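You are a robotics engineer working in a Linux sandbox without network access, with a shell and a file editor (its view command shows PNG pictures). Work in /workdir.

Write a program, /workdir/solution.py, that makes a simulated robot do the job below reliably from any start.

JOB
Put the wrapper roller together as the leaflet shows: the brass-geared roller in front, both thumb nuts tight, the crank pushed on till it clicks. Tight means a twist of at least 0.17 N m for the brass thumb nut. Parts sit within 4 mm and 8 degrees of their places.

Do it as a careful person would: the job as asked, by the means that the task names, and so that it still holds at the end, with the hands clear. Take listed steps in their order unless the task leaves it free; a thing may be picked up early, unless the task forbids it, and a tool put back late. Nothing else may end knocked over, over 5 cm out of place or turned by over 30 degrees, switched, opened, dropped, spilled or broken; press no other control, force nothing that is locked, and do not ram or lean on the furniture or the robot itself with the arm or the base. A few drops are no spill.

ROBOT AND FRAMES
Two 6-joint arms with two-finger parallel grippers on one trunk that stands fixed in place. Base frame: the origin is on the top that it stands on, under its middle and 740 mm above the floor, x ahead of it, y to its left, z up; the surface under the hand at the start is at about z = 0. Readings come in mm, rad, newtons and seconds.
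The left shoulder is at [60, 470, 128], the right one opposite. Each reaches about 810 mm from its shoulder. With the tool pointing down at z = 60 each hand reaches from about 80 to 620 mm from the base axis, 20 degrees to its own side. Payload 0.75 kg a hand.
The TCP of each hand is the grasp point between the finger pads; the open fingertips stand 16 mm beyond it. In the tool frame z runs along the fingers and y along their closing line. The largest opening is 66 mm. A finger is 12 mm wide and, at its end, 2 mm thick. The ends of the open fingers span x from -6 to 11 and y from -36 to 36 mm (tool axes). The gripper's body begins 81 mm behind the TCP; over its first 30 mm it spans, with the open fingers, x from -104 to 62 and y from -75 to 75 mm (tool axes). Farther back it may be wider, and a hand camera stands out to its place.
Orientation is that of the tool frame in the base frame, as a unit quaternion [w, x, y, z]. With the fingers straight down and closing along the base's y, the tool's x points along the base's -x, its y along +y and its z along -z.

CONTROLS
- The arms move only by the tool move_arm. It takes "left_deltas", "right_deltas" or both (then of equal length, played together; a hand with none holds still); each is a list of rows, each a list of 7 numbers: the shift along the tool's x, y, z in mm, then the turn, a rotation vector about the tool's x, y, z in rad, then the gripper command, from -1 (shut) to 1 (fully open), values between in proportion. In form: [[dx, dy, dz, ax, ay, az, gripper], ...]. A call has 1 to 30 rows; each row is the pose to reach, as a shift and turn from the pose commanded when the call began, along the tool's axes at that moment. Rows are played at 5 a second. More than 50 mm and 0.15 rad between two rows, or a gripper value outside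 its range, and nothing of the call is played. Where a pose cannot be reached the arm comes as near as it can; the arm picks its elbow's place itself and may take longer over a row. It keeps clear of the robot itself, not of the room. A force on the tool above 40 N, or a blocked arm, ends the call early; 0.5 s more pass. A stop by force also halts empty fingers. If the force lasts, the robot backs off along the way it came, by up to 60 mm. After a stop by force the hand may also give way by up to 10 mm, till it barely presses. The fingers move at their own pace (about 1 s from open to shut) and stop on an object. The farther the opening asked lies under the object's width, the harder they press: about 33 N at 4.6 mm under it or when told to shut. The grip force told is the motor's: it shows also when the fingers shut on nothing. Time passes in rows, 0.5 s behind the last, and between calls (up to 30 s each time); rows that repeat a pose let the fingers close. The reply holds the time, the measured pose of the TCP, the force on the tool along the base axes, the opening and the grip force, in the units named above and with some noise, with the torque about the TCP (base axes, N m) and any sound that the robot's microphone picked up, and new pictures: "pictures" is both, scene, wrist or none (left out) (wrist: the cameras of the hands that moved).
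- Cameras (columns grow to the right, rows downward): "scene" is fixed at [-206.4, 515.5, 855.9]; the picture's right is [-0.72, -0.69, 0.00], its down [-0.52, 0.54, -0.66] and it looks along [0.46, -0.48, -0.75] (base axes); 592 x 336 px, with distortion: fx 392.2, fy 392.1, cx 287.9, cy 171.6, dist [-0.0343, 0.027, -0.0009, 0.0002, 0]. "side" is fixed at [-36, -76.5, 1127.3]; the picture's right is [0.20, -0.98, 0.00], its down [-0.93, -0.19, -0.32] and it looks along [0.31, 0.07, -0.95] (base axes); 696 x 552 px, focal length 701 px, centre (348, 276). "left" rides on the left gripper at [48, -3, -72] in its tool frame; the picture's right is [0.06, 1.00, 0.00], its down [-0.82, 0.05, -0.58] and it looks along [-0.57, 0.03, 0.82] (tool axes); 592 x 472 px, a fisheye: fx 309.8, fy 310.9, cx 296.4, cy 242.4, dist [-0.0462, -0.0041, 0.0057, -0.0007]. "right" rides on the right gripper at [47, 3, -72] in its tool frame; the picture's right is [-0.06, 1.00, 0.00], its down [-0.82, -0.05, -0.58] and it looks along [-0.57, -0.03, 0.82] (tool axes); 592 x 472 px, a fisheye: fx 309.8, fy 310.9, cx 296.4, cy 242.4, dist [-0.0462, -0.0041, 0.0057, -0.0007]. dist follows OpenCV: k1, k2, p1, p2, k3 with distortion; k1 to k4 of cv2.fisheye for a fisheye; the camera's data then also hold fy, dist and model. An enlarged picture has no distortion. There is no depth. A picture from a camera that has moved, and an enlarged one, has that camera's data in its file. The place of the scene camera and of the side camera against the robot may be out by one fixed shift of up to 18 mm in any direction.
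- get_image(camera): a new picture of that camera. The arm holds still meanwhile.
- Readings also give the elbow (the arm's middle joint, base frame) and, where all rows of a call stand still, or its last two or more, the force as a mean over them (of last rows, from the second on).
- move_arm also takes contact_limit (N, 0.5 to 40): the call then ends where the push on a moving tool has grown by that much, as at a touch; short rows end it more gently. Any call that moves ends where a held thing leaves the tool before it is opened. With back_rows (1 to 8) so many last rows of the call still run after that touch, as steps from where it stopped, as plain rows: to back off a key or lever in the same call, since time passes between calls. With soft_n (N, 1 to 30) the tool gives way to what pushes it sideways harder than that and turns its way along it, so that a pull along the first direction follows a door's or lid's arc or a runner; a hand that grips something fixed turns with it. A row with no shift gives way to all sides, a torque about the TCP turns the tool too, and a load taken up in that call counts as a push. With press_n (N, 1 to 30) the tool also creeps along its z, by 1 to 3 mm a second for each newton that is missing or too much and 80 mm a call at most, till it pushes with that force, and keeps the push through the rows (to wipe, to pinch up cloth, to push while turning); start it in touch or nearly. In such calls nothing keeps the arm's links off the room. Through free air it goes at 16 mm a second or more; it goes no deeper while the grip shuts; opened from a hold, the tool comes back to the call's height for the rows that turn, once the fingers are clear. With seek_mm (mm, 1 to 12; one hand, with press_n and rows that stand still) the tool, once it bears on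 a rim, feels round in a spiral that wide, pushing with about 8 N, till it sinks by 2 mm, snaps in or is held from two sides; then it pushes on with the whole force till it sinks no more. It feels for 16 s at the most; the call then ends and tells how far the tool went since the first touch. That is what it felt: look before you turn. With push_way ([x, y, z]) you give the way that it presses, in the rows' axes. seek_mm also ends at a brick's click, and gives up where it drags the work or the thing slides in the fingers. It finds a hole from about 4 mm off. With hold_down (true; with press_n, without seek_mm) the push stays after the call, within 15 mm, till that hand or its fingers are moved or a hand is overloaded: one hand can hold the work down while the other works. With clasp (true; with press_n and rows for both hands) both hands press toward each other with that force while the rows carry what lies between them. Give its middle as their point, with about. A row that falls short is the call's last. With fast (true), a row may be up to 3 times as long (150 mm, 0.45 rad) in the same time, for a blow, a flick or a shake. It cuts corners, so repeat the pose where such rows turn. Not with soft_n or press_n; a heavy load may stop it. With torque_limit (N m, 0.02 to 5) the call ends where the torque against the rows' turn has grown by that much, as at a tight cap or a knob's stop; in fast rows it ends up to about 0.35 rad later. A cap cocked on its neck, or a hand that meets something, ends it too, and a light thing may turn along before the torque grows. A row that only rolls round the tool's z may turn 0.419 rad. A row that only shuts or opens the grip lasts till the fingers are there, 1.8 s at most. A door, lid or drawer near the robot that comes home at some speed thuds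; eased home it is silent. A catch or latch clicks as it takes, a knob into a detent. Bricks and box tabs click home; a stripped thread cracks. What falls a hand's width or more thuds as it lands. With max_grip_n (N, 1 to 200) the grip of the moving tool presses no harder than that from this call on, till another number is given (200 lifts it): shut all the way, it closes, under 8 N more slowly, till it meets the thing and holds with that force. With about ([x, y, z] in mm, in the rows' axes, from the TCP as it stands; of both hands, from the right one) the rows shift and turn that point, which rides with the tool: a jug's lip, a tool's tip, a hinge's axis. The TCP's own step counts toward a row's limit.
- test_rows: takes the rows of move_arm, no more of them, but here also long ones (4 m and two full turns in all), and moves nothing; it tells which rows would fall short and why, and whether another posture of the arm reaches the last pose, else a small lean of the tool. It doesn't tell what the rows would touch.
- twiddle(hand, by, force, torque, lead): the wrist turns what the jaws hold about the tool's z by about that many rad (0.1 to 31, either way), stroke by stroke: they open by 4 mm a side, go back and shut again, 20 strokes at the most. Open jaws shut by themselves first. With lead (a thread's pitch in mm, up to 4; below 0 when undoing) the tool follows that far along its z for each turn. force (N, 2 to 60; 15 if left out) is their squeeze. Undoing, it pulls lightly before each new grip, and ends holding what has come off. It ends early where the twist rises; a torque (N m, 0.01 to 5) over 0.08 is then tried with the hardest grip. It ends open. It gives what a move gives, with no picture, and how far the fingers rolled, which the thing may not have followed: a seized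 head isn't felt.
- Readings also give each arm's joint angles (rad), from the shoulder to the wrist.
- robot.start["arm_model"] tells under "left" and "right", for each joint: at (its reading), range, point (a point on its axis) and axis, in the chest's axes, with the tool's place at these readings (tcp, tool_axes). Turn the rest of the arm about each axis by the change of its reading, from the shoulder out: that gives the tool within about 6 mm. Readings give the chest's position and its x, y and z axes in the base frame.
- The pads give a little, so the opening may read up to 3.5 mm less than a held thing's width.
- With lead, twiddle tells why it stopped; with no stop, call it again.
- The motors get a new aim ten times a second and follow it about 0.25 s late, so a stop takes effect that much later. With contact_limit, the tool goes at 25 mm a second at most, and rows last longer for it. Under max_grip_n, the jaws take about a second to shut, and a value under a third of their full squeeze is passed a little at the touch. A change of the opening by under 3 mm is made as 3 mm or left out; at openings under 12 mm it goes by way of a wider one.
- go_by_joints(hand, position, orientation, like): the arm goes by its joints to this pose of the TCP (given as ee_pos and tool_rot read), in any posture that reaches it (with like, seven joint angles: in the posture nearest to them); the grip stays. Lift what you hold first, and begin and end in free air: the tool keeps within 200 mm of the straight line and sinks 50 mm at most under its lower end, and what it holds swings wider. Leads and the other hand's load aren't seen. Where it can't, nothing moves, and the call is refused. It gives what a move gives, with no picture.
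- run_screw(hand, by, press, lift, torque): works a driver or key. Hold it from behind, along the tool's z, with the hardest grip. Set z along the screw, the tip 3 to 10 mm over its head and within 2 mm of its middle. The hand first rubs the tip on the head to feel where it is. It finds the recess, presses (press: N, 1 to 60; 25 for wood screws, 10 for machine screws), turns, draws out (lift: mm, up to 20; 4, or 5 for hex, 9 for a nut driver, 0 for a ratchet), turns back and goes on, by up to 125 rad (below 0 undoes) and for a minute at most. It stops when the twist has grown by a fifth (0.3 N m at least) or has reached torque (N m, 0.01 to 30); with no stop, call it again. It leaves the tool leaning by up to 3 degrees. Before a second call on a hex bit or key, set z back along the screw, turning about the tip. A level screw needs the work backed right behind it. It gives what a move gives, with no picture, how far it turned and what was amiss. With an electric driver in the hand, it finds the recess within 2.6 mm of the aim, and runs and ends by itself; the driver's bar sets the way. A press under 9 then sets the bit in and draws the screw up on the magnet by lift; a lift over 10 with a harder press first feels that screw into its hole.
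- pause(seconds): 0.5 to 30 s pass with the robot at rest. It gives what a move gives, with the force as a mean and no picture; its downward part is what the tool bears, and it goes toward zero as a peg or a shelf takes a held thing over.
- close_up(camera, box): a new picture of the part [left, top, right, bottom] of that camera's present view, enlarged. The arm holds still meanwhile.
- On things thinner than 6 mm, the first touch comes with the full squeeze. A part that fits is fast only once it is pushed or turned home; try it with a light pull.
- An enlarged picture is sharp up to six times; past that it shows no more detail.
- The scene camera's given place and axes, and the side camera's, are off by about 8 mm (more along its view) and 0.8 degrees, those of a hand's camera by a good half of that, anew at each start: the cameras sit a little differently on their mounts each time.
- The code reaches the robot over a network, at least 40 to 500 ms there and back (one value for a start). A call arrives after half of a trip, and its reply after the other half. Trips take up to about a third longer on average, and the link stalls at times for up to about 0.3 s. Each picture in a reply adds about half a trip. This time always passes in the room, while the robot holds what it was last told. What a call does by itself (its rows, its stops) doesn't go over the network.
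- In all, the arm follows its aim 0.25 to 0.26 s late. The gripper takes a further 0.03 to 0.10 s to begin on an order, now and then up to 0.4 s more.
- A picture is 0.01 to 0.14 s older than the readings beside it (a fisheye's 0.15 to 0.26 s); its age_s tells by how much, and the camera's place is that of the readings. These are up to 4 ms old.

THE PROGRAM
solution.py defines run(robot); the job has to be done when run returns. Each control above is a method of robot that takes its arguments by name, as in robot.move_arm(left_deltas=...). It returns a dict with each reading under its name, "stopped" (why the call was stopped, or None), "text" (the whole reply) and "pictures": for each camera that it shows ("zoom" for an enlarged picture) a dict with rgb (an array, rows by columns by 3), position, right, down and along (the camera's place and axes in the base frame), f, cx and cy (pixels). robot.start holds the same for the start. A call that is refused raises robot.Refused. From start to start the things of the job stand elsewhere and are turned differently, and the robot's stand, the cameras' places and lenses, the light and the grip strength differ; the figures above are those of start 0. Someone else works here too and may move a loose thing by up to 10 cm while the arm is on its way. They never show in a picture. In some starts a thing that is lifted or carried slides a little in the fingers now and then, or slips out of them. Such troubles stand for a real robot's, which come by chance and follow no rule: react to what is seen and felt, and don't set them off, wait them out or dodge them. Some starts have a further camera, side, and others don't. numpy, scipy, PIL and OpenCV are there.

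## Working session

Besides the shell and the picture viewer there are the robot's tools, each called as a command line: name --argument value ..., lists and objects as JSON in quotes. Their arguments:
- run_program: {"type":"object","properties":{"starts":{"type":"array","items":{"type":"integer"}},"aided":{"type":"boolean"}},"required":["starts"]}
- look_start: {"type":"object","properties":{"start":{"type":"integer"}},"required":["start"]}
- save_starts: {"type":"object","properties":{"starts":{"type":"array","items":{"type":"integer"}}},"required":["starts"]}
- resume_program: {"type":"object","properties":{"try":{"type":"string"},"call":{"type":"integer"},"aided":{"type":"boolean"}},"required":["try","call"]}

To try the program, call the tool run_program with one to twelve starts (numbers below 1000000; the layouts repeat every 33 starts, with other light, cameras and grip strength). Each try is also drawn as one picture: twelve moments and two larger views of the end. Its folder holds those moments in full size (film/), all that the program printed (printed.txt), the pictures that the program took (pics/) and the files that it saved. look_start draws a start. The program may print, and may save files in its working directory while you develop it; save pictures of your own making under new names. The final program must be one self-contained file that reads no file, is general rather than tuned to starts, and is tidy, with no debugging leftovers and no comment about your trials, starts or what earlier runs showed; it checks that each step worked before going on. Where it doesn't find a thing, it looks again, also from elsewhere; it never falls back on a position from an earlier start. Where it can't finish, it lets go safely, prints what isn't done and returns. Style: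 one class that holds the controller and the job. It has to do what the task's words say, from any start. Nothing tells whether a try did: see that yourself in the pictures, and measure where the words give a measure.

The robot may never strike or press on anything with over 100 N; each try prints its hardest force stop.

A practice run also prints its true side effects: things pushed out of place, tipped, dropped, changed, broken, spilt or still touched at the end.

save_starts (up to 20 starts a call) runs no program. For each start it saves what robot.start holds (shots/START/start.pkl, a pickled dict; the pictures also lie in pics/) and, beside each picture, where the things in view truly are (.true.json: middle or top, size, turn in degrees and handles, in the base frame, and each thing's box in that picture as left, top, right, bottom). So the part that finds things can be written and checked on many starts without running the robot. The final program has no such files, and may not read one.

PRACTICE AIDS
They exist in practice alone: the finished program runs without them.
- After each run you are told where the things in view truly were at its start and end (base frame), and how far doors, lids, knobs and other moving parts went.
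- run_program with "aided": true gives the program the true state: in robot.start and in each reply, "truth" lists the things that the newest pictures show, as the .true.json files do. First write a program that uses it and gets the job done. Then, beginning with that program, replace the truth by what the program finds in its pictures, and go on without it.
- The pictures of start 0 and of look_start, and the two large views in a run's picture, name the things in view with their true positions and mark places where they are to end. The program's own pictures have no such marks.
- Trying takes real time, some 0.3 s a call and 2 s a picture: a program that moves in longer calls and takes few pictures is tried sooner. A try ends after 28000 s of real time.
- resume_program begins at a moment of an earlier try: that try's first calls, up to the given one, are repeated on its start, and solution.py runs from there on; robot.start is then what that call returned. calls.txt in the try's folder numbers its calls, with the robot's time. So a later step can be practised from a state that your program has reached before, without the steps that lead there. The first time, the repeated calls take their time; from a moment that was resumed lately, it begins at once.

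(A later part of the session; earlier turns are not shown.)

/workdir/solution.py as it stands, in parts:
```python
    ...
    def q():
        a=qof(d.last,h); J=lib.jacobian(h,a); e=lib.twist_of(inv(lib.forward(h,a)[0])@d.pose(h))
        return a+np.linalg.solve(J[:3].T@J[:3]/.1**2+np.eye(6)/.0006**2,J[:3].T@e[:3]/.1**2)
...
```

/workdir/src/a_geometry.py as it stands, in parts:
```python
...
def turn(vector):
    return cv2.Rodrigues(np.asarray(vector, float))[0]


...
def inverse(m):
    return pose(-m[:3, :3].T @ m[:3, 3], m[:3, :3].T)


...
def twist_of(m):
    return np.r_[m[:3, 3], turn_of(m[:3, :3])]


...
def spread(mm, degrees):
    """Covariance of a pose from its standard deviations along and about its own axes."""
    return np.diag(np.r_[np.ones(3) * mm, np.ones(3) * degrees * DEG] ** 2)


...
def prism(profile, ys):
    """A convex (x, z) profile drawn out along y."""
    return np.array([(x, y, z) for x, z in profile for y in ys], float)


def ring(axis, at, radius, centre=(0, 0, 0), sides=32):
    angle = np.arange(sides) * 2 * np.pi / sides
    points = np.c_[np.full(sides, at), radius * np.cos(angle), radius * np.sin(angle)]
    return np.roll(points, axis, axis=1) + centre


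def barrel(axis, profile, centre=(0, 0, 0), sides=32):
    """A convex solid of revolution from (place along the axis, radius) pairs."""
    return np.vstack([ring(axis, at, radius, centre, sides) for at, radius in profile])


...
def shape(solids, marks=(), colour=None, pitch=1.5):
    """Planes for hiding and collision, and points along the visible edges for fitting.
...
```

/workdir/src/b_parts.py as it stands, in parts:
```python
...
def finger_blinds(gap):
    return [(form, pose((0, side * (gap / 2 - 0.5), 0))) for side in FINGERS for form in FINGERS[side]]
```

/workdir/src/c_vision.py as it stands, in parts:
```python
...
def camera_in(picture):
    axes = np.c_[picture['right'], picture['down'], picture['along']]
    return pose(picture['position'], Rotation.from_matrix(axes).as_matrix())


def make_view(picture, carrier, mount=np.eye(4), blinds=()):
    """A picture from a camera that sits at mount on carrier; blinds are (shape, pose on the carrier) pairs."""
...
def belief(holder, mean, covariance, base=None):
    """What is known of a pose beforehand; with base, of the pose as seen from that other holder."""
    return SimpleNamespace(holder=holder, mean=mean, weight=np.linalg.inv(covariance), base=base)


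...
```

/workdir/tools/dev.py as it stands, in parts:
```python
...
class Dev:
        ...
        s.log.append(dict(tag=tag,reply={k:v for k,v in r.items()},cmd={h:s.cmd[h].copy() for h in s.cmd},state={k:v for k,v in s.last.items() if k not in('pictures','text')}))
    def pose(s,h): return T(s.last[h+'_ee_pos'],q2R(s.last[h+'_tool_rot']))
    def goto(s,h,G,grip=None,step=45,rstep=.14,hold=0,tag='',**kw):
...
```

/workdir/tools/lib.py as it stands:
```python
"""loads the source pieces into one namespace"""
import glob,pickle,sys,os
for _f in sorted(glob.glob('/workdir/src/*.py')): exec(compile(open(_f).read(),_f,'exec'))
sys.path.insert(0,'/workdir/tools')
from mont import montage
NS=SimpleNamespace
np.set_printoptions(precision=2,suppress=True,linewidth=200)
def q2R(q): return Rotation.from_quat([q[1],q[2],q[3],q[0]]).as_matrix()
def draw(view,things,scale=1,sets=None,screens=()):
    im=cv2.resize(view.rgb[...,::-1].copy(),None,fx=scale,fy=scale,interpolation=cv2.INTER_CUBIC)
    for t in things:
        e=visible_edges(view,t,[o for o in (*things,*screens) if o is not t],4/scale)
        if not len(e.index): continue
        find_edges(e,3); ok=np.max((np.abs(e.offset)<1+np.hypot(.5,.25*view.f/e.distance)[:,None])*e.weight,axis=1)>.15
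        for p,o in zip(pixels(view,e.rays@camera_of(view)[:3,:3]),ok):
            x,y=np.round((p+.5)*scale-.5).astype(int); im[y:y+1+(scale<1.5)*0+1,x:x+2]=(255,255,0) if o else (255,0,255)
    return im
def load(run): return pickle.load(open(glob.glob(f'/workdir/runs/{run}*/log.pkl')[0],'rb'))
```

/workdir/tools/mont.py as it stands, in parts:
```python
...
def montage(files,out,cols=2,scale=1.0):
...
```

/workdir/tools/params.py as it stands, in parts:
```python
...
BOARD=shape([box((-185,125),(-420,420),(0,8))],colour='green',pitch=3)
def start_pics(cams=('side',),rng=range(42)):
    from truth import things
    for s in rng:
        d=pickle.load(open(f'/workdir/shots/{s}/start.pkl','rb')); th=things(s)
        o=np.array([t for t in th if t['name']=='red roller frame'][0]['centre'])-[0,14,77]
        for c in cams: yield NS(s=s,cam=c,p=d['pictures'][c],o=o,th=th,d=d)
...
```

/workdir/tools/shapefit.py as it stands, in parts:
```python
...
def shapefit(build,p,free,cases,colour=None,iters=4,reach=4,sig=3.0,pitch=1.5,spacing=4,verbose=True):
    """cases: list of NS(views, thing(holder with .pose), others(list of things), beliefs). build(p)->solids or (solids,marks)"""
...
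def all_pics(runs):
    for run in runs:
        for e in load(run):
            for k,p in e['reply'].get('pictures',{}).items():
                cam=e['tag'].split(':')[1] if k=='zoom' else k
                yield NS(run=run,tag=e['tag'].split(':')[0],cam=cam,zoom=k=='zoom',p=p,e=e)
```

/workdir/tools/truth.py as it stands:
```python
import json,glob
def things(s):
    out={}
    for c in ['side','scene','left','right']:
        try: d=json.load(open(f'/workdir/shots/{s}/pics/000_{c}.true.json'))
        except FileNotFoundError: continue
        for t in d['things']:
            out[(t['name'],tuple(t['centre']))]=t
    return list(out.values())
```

View /workdir/v/a.png

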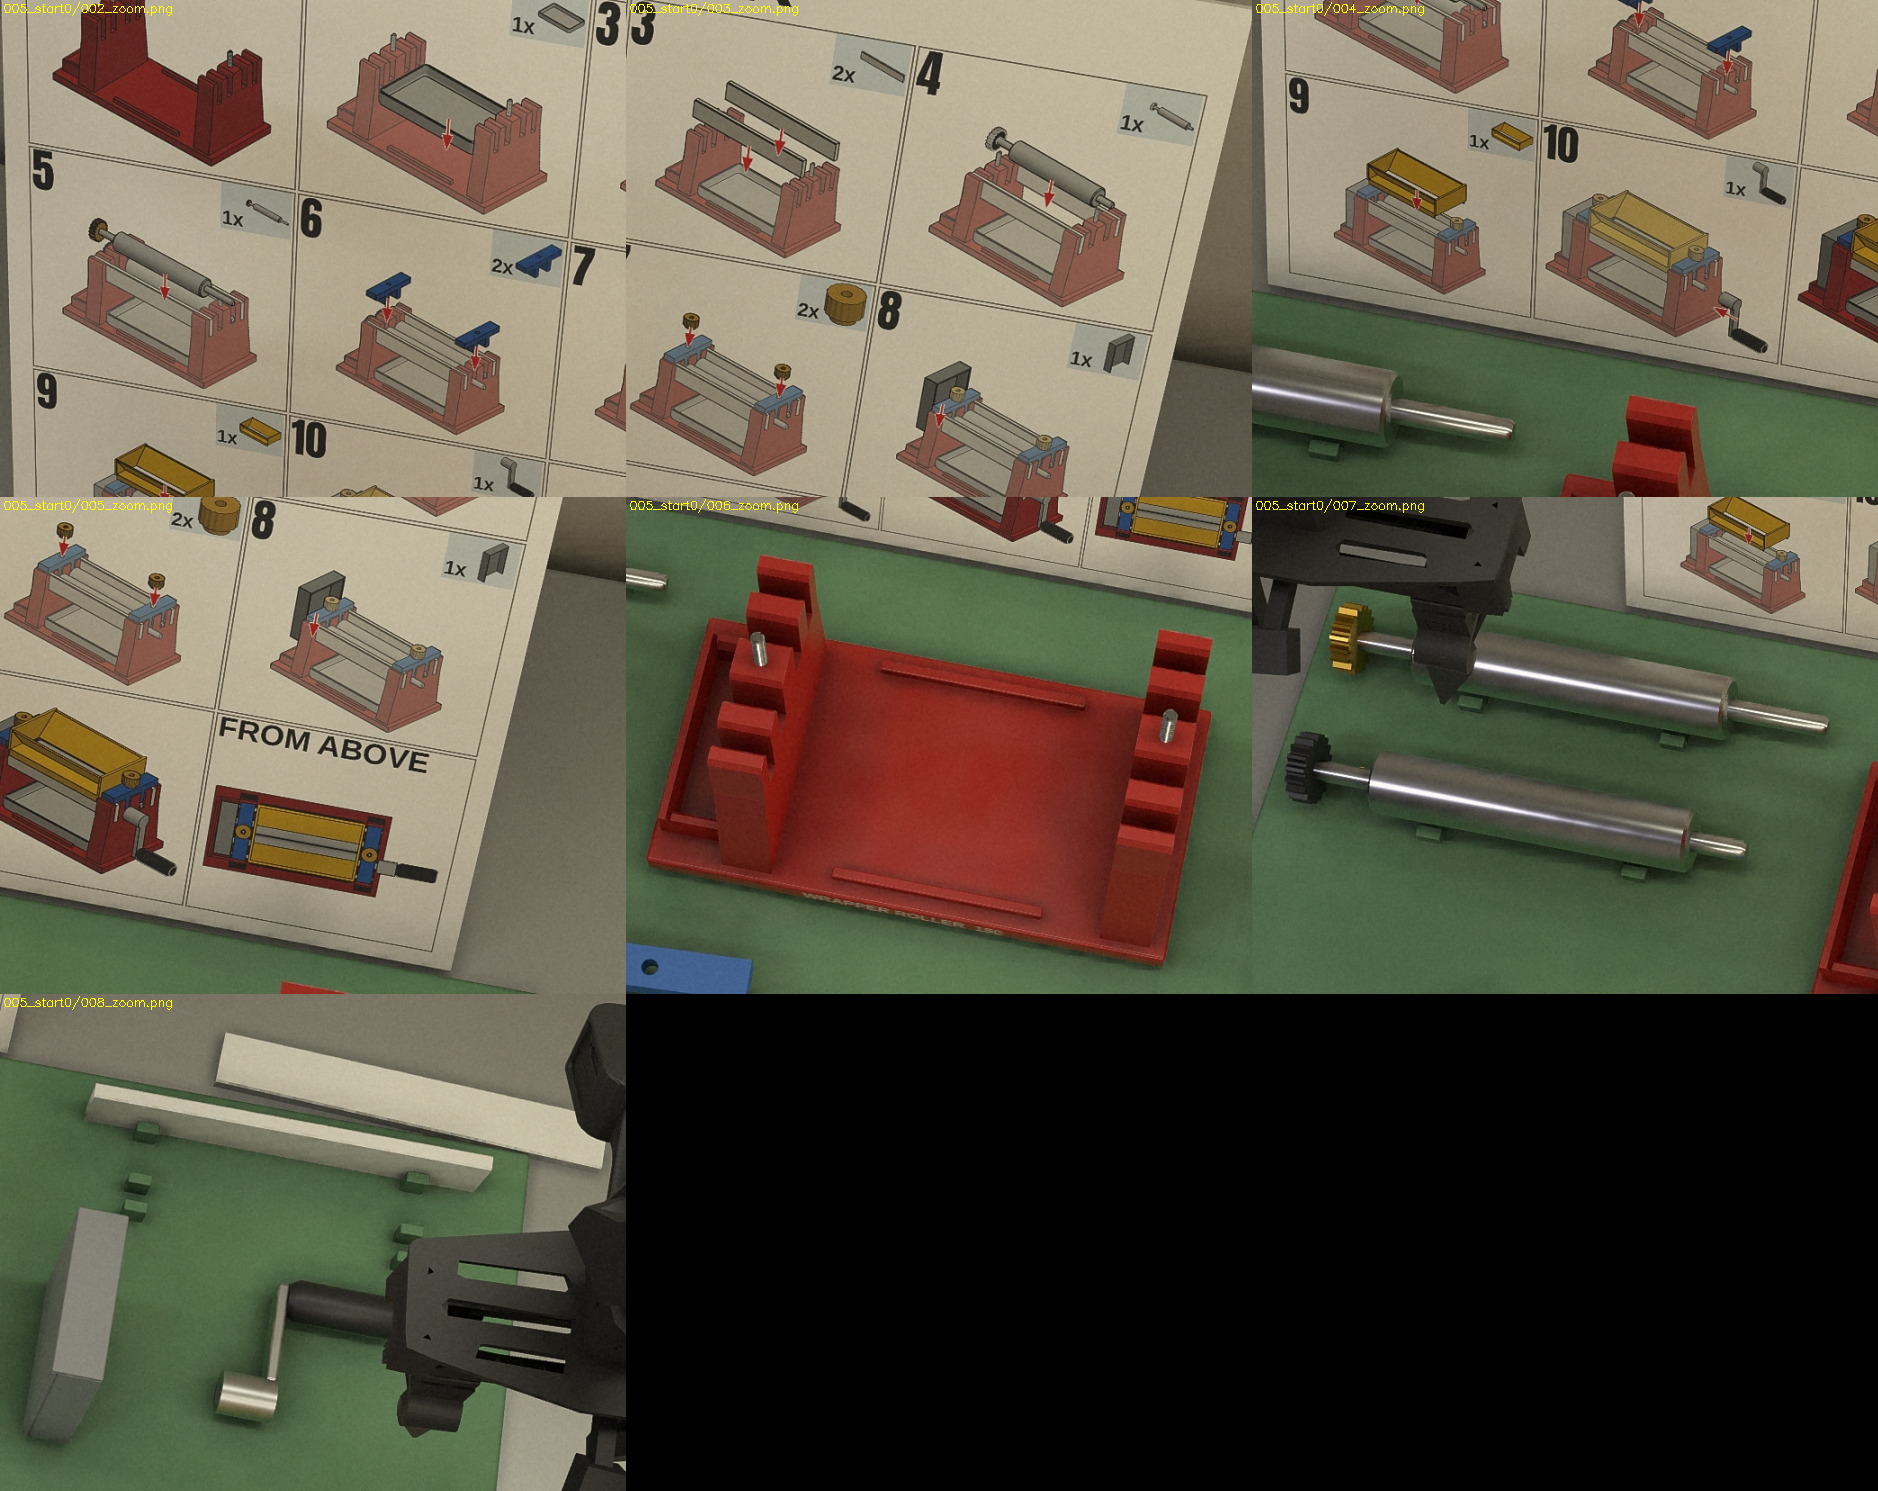

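```bash
cd /workdir && python3 - <<'E'
import sys; sys.path.insert(0,'tools')
from shapefit import *
from truth import things
for s in (1,23):
    for t in things(s): print(s,t['name'],t['centre'],t['size'],t['yaw'],t['tilt'],t.get('handles',''))
ims=[]
for p in all_pics(['006','007','008']):
    if p.tag=='pan' and p.zoom:
        im=p.p['rgb'][...,::-1].copy(); cv2.putText(im,p.run+p.tag,(5,15),0,.5,(0,255,255),1); ims.append(im)
montage(ims,'v/a.png',2,.9)
L=set()
for s in range(33):
    th=things(s); o=np.array([t for t in th if t['name']=='red roller frame'][0]['centre'])-[0,14,77]
    for t in th:
        if 'leaflet' in t['name']: L.add((tuple(np.array(t['centre'])-o),tuple(t['size']),t['yaw']))
print(sorted(L))
E
```

```text
1 steel flour pan [241.0, 323.0, 18.0] [152.0, 100.0, 20.0] -166.0 0 [[229.0, 370.0, 22.0]]
1 white wiper bar [515.0, -290.0, 23.0] [204.0, 8.0, 30.0] -90.0 0 
1 drive roller [490.0, 281.0, 25.0] [30.0, 30.0, 239.0] 0.0 90 
1 blue bearing block [172.0, -135.0, 15.0] [20.0, 92.0, 29.0] -54.0 0 
1 white wiper bar [470.0, -290.0, 23.0] [204.0, 8.0, 30.0] -90.0 0 
1 idler roller [420.0, 292.0, 25.0] [30.0, 30.0, 217.0] 0.0 90 
1 blue bearing block [169.0, 82.0, 15.0] [20.0, 92.0, 29.0] -106.0 0 
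1 yellow hopper [208.0, -315.0, 26.0] [153.0, 94.0, 44.0] -119.0 5 [[171.0, -380.0, 40.0]]
1 grey gear guard [375.0, -195.0, 58.0] [24.0, 84.0, 100.0] -90.0 0 
1 brass thumb nut [265.0, -43.0, 17.0] [24.0, 22.0, 18.0] -132.0 0 
1 brass thumb nut [279.0, -183.0, 17.0] [24.0, 22.0, 18.0] -178.0 0 
1 crank [400.0, -317.0, 19.0] [78.0, 22.0, 85.0] 0.0 90 
1 red roller frame [415.0, 14.0, 77.0] [248.0, 130.0, 138.0] -90.0 0 
1 green drying board [385.0, 0.0, 11.0] [840.0, 310.0, 22.0] -90.0 0 
1 wrapper roller leaflet [637.0, 0.0, 133.0] [420.0, 193.0, 265.0] -90.0 0 
23 steel flour pan [271.0, 327.0, 18.0] [152.0, 100.0, 20.0] -117.0 0 [[228.0, 349.0, 22.0]]
23 white wiper bar [550.0, -363.0, 15.0] [204.0, 8.0, 30.0] 85.0 0 
23 drive roller [490.0, 281.0, 25.0] [30.0, 30.0, 239.0] 0.0 90 
23 blue bearing block [256.0, 171.0, 23.0] [20.0, 92.0, 29.0] 41.0 0 
23 white wiper bar [470.0, -290.0, 23.0] [204.0, 8.0, 30.0] -90.0 0 
23 idler roller [420.0, 292.0, 25.0] [30.0, 30.0, 217.0] 0.0 90 
23 blue bearing block [133.0, -32.0, 15.0] [20.0, 92.0, 29.0] 72.0 0 
23 yellow hopper [235.0, -337.0, 30.0] [153.0, 94.0, 44.0] 2.0 0 [[310.0, -334.0, 44.0]]
23 grey gear guard [375.0, -195.0, 58.0] [24.0, 84.0, 100.0] -90.0 0 
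23 brass thumb nut [283.0, -16.0, 17.0] [24.0, 22.0, 18.0] 21.0 0 
23 brass thumb nut [264.0, -137.0, 17.0] [24.0, 22.0, 18.0] -35.0 0 
23 crank [400.0, -317.0, 19.0] [78.0, 22.0, 85.0] 0.0 90 
23 red roller frame [415.0, 14.0, 77.0] [248.0, 130.0, 138.0] -90.0 0 
23 green drying board [385.0, 0.0, 11.0] [840.0, 310.0, 22.0] -90.0 0 
23 wrapper roller leaflet [637.0, 0.0, 133.0] [420.0, 193.0, 265.0] -90.0 0 
[((np.float64(222.0), np.float64(0.0), np.float64(133.0)), (420.0, 193.0, 265.0), -90.0), ((np.float64(224.0), np.float64(13.0), np.float64(133.0)), (420.0, 193.0, 265.0), -90.0), ((np.float64(225.0), np.float64(0.0), np.float64(133.0)), (420.0, 193.0, 265.0), -90.0), ((np.float64(225.0), np.float64(68.0), np.float64(133.0)), (420.0, 193.0, 265.0), -90.0), ((np.float64(226.0), np.float64(-10.0), np.float64(133.0)), (420.0, 193.0, 265.0), -89.0), ((np.float64(226.0), np.float64(8.0), np.float64(133.0)), (420.0, 193.0, 265.0), -89.0), ((np.float64(226.0), np.float64(16.0), np.float64(133.0)), (420.0, 193.0, 265.0), -90.0), ((np.float64(227.0), np.float64(-9.0), np.float64(133.0)), (420.0, 193.0, 265.0), -89.0), ((np.float64(229.0), np.float64(2.0), np.float64(133.0)), (420.0, 193.0, 265.0), -90.0), ((np.float64(229.0), np.float64(4.0), np.float64(133.0)), (420.0, 193.0, 265.0), -90.0), ((np.float64(230.0), np.float64(-7.0), np.float64(133.0)), (420.0, 193.0, 265.0), -90.0), ((np.float64(230.0), np.float64(19.0), np.float64(133.0)), (420.0, 193.0, 265.0), -90.0)]
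```

View /workdir/v/a.png

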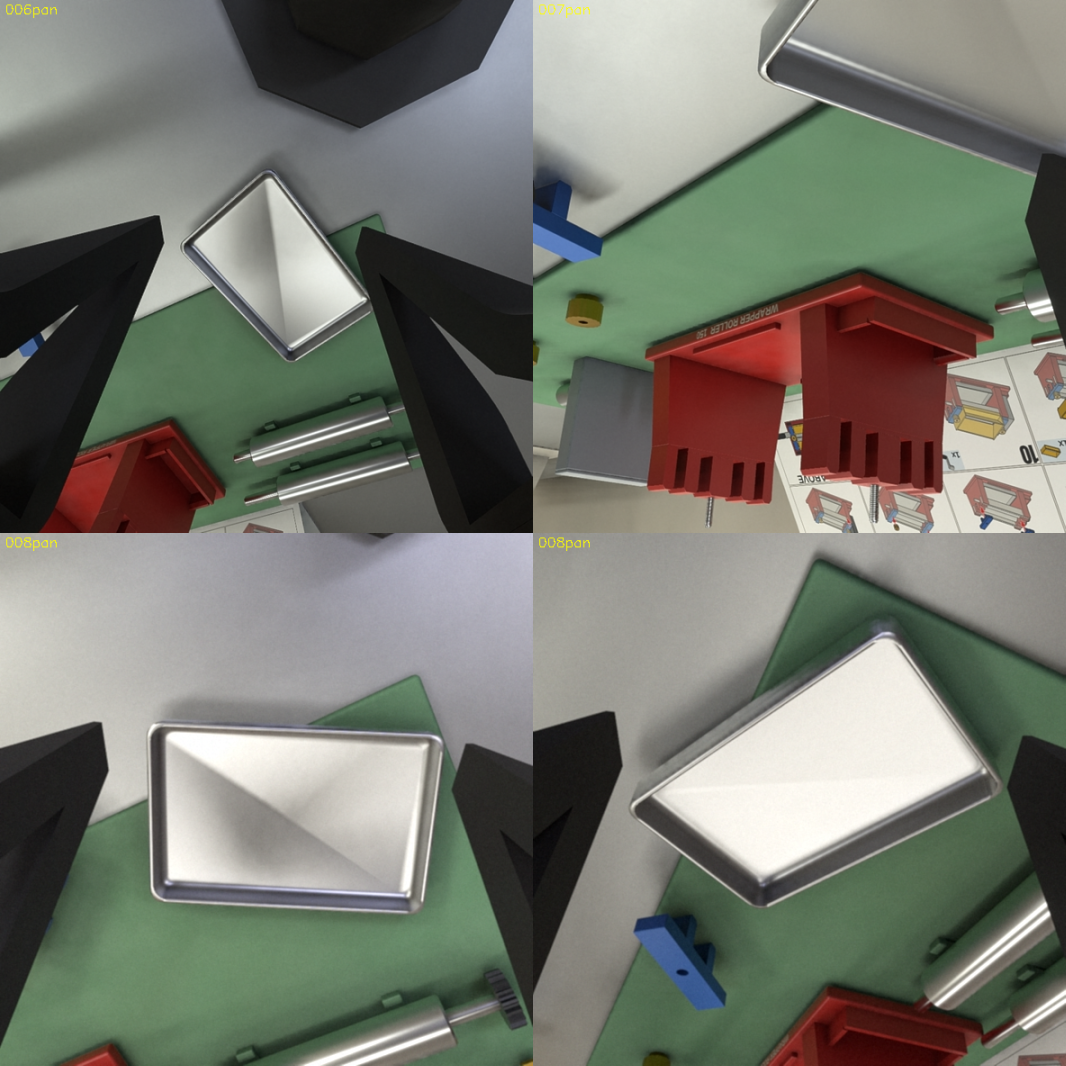

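```bash
cd /workdir && cat > tools/parts_param.py <<'E'
from params import *
def block(p):
    g=NS(**p); S=[box((-46,46),(-10,10),(g.pz,g.top))]
    for s in (1,-1):
        S.append(prism([(s*g.a,g.pz),(s*g.b,g.pz),(s*g.b,g.c),(s*(g.b-g.cx),0),(s*(g.a+g.cx),0),(s*g.a,g.c)],(-g.ly,g.ly)))
    return S,[(ring(2,g.top,g.r,sides=16),Z)]
BL=dict(pz=19,top=29,a=10.8,b=20.4,c=1.5,cx=1.5,ly=9.5,r=3.5)
def nut(p):
    g=NS(**p); return [barrel(2,[(g.z,g.r),(g.top,g.r)]),barrel(2,[(0,g.c),(g.z,g.c)])],[(ring(2,g.top,g.h,sides=16),Z)]
NU=dict(z=4,r=11.5,top=18,c=8,h=3)
def guard(p):
    g=NS(**p); return [box((-g.x,g.x),(g.y-g.t,g.y),(0,g.z)),box((-g.x,g.t-g.x),(-g.y,g.y-g.t),(0,g.z)),box((g.x-g.t,g.x),(-g.y,g.y-g.t),(0,g.z)),box((g.t-g.x,g.x-g.t),(-g.y,g.y-g.t),(g.z-g.t,g.z))]
GU=dict(x=42,y=12,z=100,t=3)
def hopper(p):
    g=NS(**p); S=[]
    for s in (1,-1):
        S.append(box((-g.ex,g.ex),(s*(g.y-g.t),s*g.y),(g.z0,g.z)))
        S.append(prism([(s*g.s0,g.z0),(s*g.s1,g.z0),(s*g.u1,g.zu),(s*g.u0,g.zu)],(g.t-g.y,g.y-g.t)))
        S.append(box((s*g.k0,s*g.k1),(-g.ky,g.ky),(0,g.kz)))
    return S
HO=dict(ex=46,y=76.5,t=3,z0=8,z=44,s0=13,s1=17,u0=42,u1=46,zu=43.5,k0=44,k1=47,ky=73,kz=10)
def roller(p):
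    g=NS(**p); return [barrel(1,[(-g.l,g.r-g.c),(g.c-g.l,g.r),(g.l-g.c,g.r),(g.l,g.r-g.c)]),barrel(1,[(g.e,g.s),(-g.l,g.s)],sides=24),barrel(1,[(g.l,g.s),(g.g0,g.s)],sides=24),barrel(1,[(g.g0,g.gr),(g.g1,g.gr)])]
ID=dict(l=75,r=15,c=1,s=5,e=-101.5,g0=105.5,g1=115.5,gr=16.5); DR={**ID,'e':-123.5}
def crank(p):
    g=NS(**p)
    return [barrel(1,[(-g.l,g.r),(0,g.r)]),box((-g.w,g.w),(g.a0,g.a1),(-g.al,0)),barrel(1,[(g.h0,g.hr-g.hc),(g.h0+g.hc,g.hr),(g.a0-g.hc,g.hr),(g.a0,g.hr-g.hc)],(0,0,-g.d))]
CR=dict(l=28,r=11,w=7,a0=-30,a1=-25,al=62,h0=-85,hr=10,hc=3,d=57)
def rounded(x,y,r,z,n=5):
    a=np.linspace(0,np.pi/2,n)
    return np.vstack([np.c_[sx*(x-r+r*np.cos(b)),sy*(y-r+r*np.sin(b)),np.full(n,z)] for sx,sy,b in ((1,1,a),(-1,1,a[::-1]),(-1,-1,a),(1,-1,a[::-1]))])
def pan(p):
    g=NS(**p); return [np.vstack([rounded(g.x,g.y,g.r,g.z),rounded(g.x-g.d,g.y-g.d,g.r,0)])]
PA=dict(x=50,y=76,r=7,z=19.5,d=1.5)
BAR=shape([box((-4,4),(-102,102),(0,30))],colour='pale')
def true_things(s):
    from truth import things
    out={}
    def add(k,form,P): out.setdefault(k,[]).append(NS(form=form,pose=P,true=P.copy(),name=k))
    mk=lambda b,c:shape(*(b if isinstance(b,tuple) else (b,())),colour=c)
    for t in things(s):
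        n=t['name']; c=np.array(t['centre']); R=lambda d:turn(Z*(t['yaw']+d)*DEG)
        if 'frame' in n: add('frame',FRAME,pose(c-[0,14,77])); add('board',BOARD,pose(c-[0,14,77]))
        if 'block' in n: add('block',mk(block(BL),'blue'),pose((*c[:2],t['foot_top_z'][0]),R(90)))
        if 'nut' in n: add('nut',mk(nut(NU),None),pose(c-[0,0,9]))
        if 'guard' in n: add('guard',mk(guard(GU),'pale'),pose(c-[0,0,50]))
        if 'hopper' in n: add('hopper',mk(hopper(HO),'yellow'),pose(c-[0,0,22],R(90)))
        if 'pan' in n: add('pan',mk(pan(PA),None),pose(c-[0,0,10],R(90)))
        if 'bar' in n: add('bar',BAR,pose(c-[0,0,15],R(90)))
        if 'idler' in n: add('idler',mk(roller(ID),None),pose(c-[0,7,0]))
        if 'drive' in n: add('drive',mk(roller(DR),None),pose(c+[0,4,0]))
        if 'crank' in n: add('crank',mk(crank(CR),None),pose(c+[-28,42.5,0],turn(-Y*np.pi/2)))
    return out
E
cat > /tmp/f1.py <<'E'
import sys; sys.path.insert(0,'/workdir/tools')
from parts_param import *
TT={1:true_things(1),23:true_things(23)}
cases=[]; ims=[]
P=list(all_pics(['006','007','008']))
for i,p in enumerate(P):
    if not p.zoom or p.cam not in HANDS or i==0 or P[i-1].zoom: continue
    if p.run=='008' and p.cam=='right': continue
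    w=P[i-1]; st=p.e['state']; tool=pose(st[p.cam+'_ee_pos'],q2R(st[p.cam+'_tool_rot']))
    car=NS(pose=tool.copy()); T=TT[23 if p.run=='008' else 1]; th=[t for k in T for t in T[k]]
    vs=[make_view(q.p,car,inverse(tool)@camera_in(q.p),finger_blinds(st[p.cam+'_finger_gap']+2)) for q in (w,p)]
    B=[belief(car,tool,spread(8,4))]
    fit(vs[:1],T['frame']+T['board']+T['block']+T['hopper'],B,reaches=(45,25,12,5))
    fit(vs[:1],th,B,reaches=(5,3)); fit(vs,th,B,reaches=(8,4))
    print(p.run,p.tag,twist_of(inverse(tool)@car.pose)*[1,1,1,57,57,57],' '.join(f'{t.name}:{t.support:.2f}/{t.count}' for t in th if t.count>40))
    cases.append((p.run,p.tag,vs,car))
    im=draw(vs[1],th); cv2.putText(im,p.run+p.tag,(5,15),0,.5,(0,255,255),1); ims.append(im)
pickle.dump(cases,open('/tmp/cases.pkl','wb'))
montage(ims,'v/a.png',6,.55)
E
python3 /tmp/f1.py
```

```text
006 lcheek [ 2.37  3.08 -9.1  -1.22 -2.89 -1.41] bar:0.82/42 drive:0.66/113 block:0.81/57 idler:0.37/86 hopper:0.83/72 guard:0.92/54 frame:0.96/400 board:0.92/218
006 frameL [ 2.61 -2.7  -4.75  1.63 -1.83 -0.79] drive:0.81/142 block:0.92/86 idler:0.65/139 guard:0.85/63 frame:0.90/279 board:0.93/193
006 frameL2 [ 5.55 -1.52 -2.65  2.36 -0.18  0.63] pan:0.69/55 drive:0.89/93 block:0.86/68 block:0.89/60 idler:0.72/130 hopper:0.69/94 frame:0.81/295 board:0.96/250
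006 gears [ 3.64 -0.75 -3.01  2.43 -1.   -0.52] drive:0.87/211 idler:0.69/264 board:0.99/225
006 shafts [ 3.95  1.46 -3.33  2.8   0.31 -0.05] pan:0.45/45 drive:0.70/175 idler:0.56/190 frame:0.96/202 board:0.95/149
006 pan [ 3.82 -6.88 -3.74  2.28 -0.16 -0.46] pan:0.90/230 drive:0.71/150 idler:0.73/167 frame:0.81/104 board:0.68/103
006 block [ 3.24 -3.28 -3.17  2.3  -0.56 -1.82] block:0.93/119 block:0.97/197 hopper:0.59/83 guard:0.91/48 nut:0.89/42 frame:0.58/82 board:0.87/160
006 rcheek [-5.14  3.31 -1.01  0.77 -1.73  1.08] pan:0.69/80 bar:0.95/98 bar:0.88/91 block:0.95/57 hopper:0.54/72 guard:0.91/184 frame:0.85/313 board:0.94/247
006 frameR [ 1.74  6.92  2.61 -1.7  -0.07  0.06] bar:0.86/70 bar:0.91/88 block:0.81/74 hopper:0.93/41 guard:0.91/117 crank:0.73/81 frame:0.89/300 board:0.95/232
006 guard [-0.98  8.58  1.28 -1.5   0.13  1.34] bar:0.75/74 bar:0.88/76 block:0.95/85 hopper:0.77/164 guard:0.89/180 nut:0.65/45 crank:0.61/99 frame:0.69/198 board:0.77/212
006 crank [-0.42  6.03  1.37 -1.96  0.27  0.88] bar:0.87/232 bar:0.87/225 hopper:0.28/176 guard:0.80/88 crank:0.51/204 board:0.93/177
006 hopper [-8.01 -6.15 -3.81 -7.57  3.58 -0.71] bar:0.61/121 hopper:0.82/380 guard:0.32/106 crank:0.30/101 frame:0.65/58 board:0.70/66
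006 nut [-0.78  8.16  2.34 -1.37  0.46  2.1 ] block:0.92/90 hopper:0.46/218 guard:0.94/112 nut:0.80/112 frame:0.61/110 board:0.66/74
007 lcheek [ 2.59  7.16 -9.3  -2.32 -2.24 -1.97] drive:0.25/54 block:0.89/45 guard:0.73/54 frame:0.90/595 board:0.08/130
007 lcheek2 [ 2.92 -0.15 -3.78  1.4  -1.83 -1.5 ] drive:0.78/71 idler:0.25/45 frame:0.93/460 board:0.12/175
007 shaft [ 4.07  3.12 -2.79  2.4  -0.15 -1.52] drive:0.67/156 idler:0.62/123 frame:0.78/47 board:0.92/76
007 shaft2 [-2.59 -2.6   3.42 -1.31  0.94 -0.16] idler:0.01/41 frame:0.21/76
007 block [ 2.24  7.35 -6.32 -2.77 -1.24 -2.4 ] pan:0.91/61 block:0.93/124 block:0.94/252 hopper:0.42/126 board:0.97/113
007 block2 [11.81  5.03 -4.34 -0.3   2.41 -2.26] block:0.81/177 guard:0.71/71 nut:0.88/53 frame:0.63/276 board:0.82/119
007 pan [10.6   0.06 -4.29 -0.1   2.69  0.  ] pan:0.80/178 drive:0.46/42 block:0.95/56 idler:0.36/87 guard:0.49/85 frame:0.68/373 board:0.68/177
007 hopper [ 1.63  0.26  0.06  2.81 -0.03  0.71] pan:0.91/87 block:0.95/60 block:0.90/83 hopper:0.22/394 guard:0.96/96 frame:0.59/103 board:0.86/170
007 hopper [-4.07  0.64  0.8   1.49 -1.71  0.23] bar:0.88/59 block:0.94/83 hopper:0.53/483 guard:0.94/124 nut:0.91/44 nut:0.93/57 crank:0.77/71 frame:0.45/87 board:0.74/149
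007 nut [ 0.11  1.43 -0.58 -1.28  2.12  4.54] hopper:0.39/168 frame:0.47/65
007 crank [ 11.14   9.63 -12.85  -5.28   2.15  -6.27] guard:0.06/132 nut:0.11/62 crank:0.15/94
007 guard [-4.91 -1.03 -2.49  1.93 -0.8   1.41] pan:0.59/62 bar:0.76/141 hopper:0.15/214 guard:0.21/274 nut:0.71/48 crank:0.76/184 frame:0.58/277 board:0.36/129
008 pan [11.38  3.95 -1.87  4.88 -0.28  4.36] pan:0.58/298 drive:0.68/69 block:0.00/83 idler:0.61/170 frame:0.35/79 board:0.49/138
008 pan [-1.06 -2.87  0.76  1.71 -2.38 -0.93] pan:0.71/312 drive:0.54/64 block:0.95/97 idler:0.84/118 frame:0.13/154 board:0.93/223
008 rollers [  4.82 -25.77  -0.16  -2.98  -3.16  -0.55] pan:0.39/89 drive:0.27/211 idler:0.49/216 hopper:0.14/53 frame:0.17/217 board:0.92/335
```

View /workdir/v/a.png

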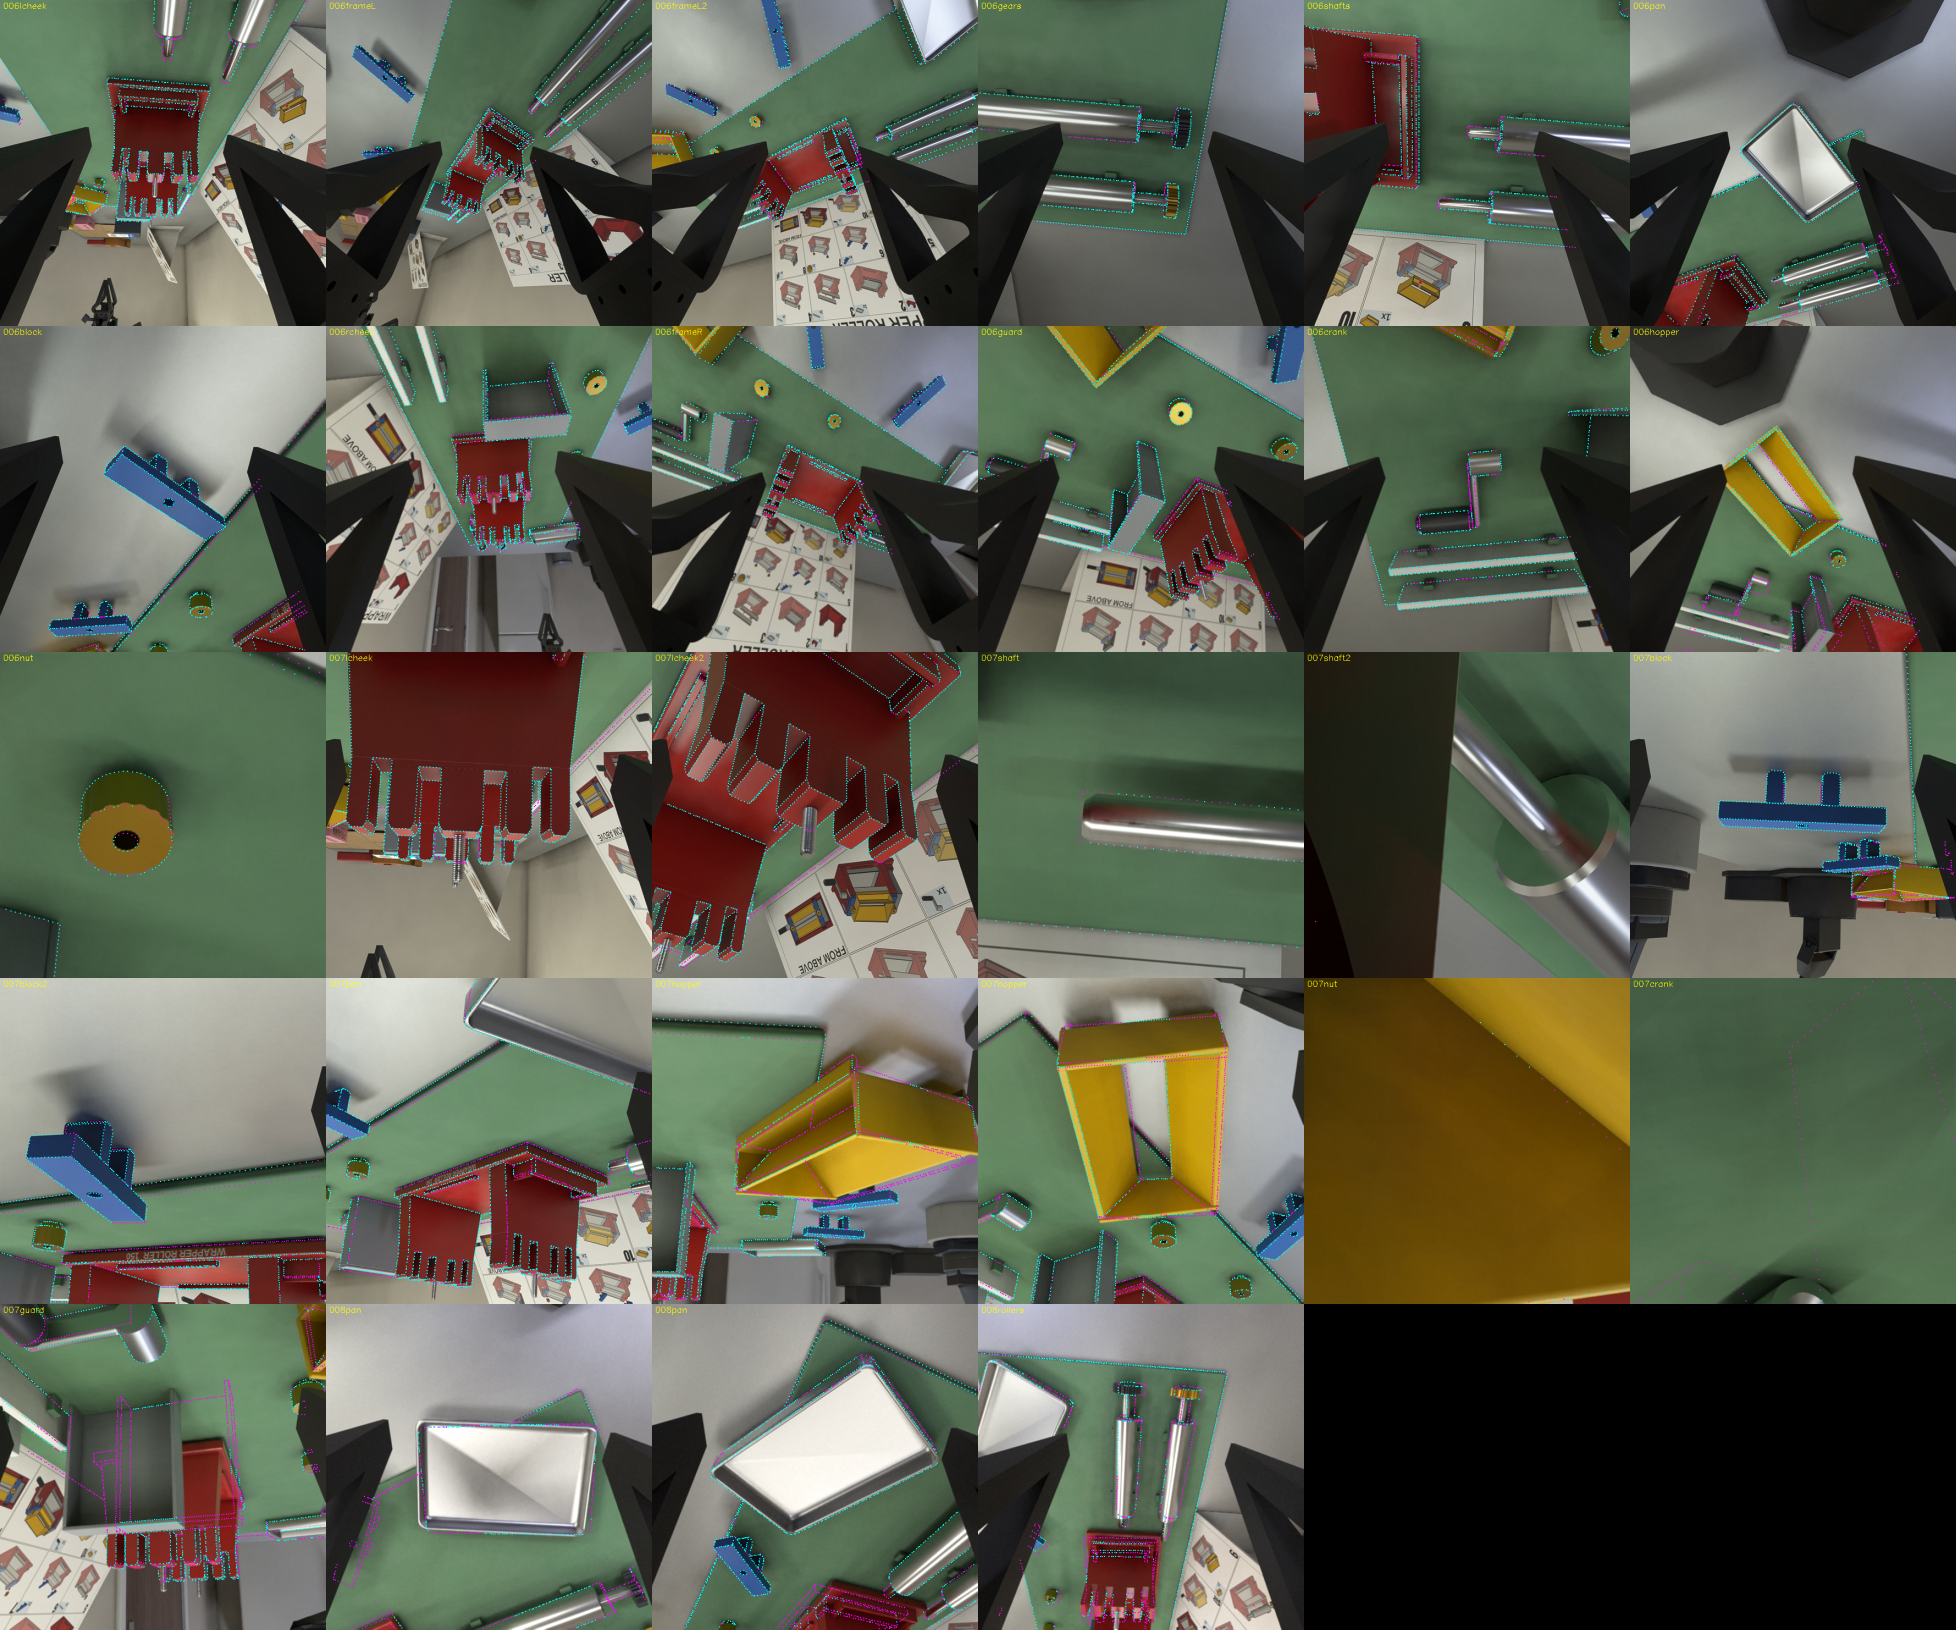

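```bash
cd /workdir && cat > /tmp/f2.py <<'E'
import sys; sys.path.insert(0,'/workdir/tools')
from parts_param import *
import copy
C=pickle.load(open('/tmp/cases.pkl','rb'))
def cs(name,sel,sd=(0.7,0.7),anchors=('board',),idx=None):
    out=[]
    for run,tag,vs,car in C:
        if (run,tag) not in sel: continue
        T=true_things(23 if run=='008' else 1); ts=T[name]
        oth=[t for k in anchors for t in T[k]]
        B=[belief(car,car.pose.copy(),spread(2,1))]+[belief(t,t.pose.copy(),spread(*sd)) for t in ts]
        out.append(NS(views=vs,thing=ts,others=oth,beliefs=B))
    return out
ims=[]
def show(c,k=1,sc=1):
    ims.append(draw(c.views[k],c.thing,sc))
c=cs('block',[('006','block'),('007','block'),('007','block2')],(1,1)); shapefit(block,BL,['pz','top','a','b','c','cx','ly','r'],c,'blue',sig=1.5); show(c[1]); 
c=cs('nut',[('006','nut'),('007','block2'),('007','hopper'),('006','guard')],(.7,.3),('board','guard')); shapefit(nut,NU,['z','r','c','h'],c,None,sig=1.5,pitch=.7); show(c[1])
c=cs('guard',[('006','guard'),('006','rcheek'),('006','frameR'),('007','hopper')],(.5,.3),('board','frame')); shapefit(guard,GU,['x','y','z','t'],c,'pale',sig=1)
c=cs('hopper',[('006','hopper'),('007','hopper')],(2,5),('board','block','nut'))
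for k in c: fit(k.views,k.thing+k.others,k.beliefs,reaches=(20,12,8))
shapefit(hopper,HO,['ex','t','z0','s0','s1','u0','u1','zu','k0','k1','ky','kz'],c,'yellow',sig=2,iters=6,reach=6); show(c[1]); show(c[2])
c=cs('idler',[('006','gears'),('006','shafts'),('006','pan'),('006','frameL')],(.5,.2),('board','frame')); shapefit(roller,ID,['l','r','s','e','g0','g1','gr'],c,None,sig=1.5,reach=5); show(c[1])
c=cs('drive',[('006','gears'),('006','shafts'),('006','pan'),('007','shaft')],(.5,.2),('board','frame')); shapefit(roller,DR,['l','r','s','e','g0','g1','gr'],c,None,sig=1.5,reach=5); show(c[1])
c=cs('crank',[('006','crank'),('006','guard'),('007','guard'),('007','hopper')],(.7,1),('board','bar')); shapefit(crank,CR,['l','r','w','a0','a1','al','h0','hr','hc','d'],c,None,sig=2,reach=7,iters=6); show(c[1]); show(c[-1])
c=cs('pan',[('006','pan'),('007','pan'),('008','pan')],(1.5,1.5),('board',)); shapefit(pan,PA,['x','y','r','z','d'],c,None,sig=1); show(c[-1])
montage(ims,'v/a.png',3,1)
E
python3 /tmp/f2.py
```

```text
support 0.63 pz=19.25(0.17) top=29.09(0.17) a=10.89(0.08) b=20.49(0.09) c=1.50(0.20) cx=2.54(0.43) ly=9.95(0.11) r=3.77(0.15)
support 0.73 z=4.88(0.13) r=11.66(0.05) c=7.63(0.21) h=3.08(0.09)
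support 0.94 x=41.75(0.09) y=11.78(0.05) z=99.65(0.22) t=2.09(0.07)
support 0.89 ex=46.80(0.12) t=3.25(0.08) z0=8.77(0.12) s0=14.34(0.05) s1=17.43(0.29) u0=43.18(0.07) u1=47.10(0.08) zu=42.33(0.07) k0=45.99(0.23) k1=46.72(0.19) ky=72.94(0.21) kz=10.11(0.13)
support 0.83 l=75.48(0.14) r=14.10(0.05) s=3.00(0.08) e=-101.50(1.50) g0=105.79(0.21) g1=114.77(0.25) gr=15.82(0.15)
support 0.81 l=75.87(0.20) r=14.87(0.05) s=4.76(0.05) e=-123.38(0.29) g0=106.29(0.26) g1=115.07(0.29) gr=15.13(0.20)
support 0.82 l=27.49(0.16) r=10.89(0.07) w=6.54(0.10) a0=-26.67(0.18) a1=-22.50(0.19) al=61.43(0.57) h0=-85.75(0.33) hr=10.15(0.08) hc=0.88(0.16) d=56.75(0.26)
support 0.91 x=48.72(0.18) y=75.36(0.27) r=6.75(0.25) z=18.75(0.37) d=0.46(0.14)
```

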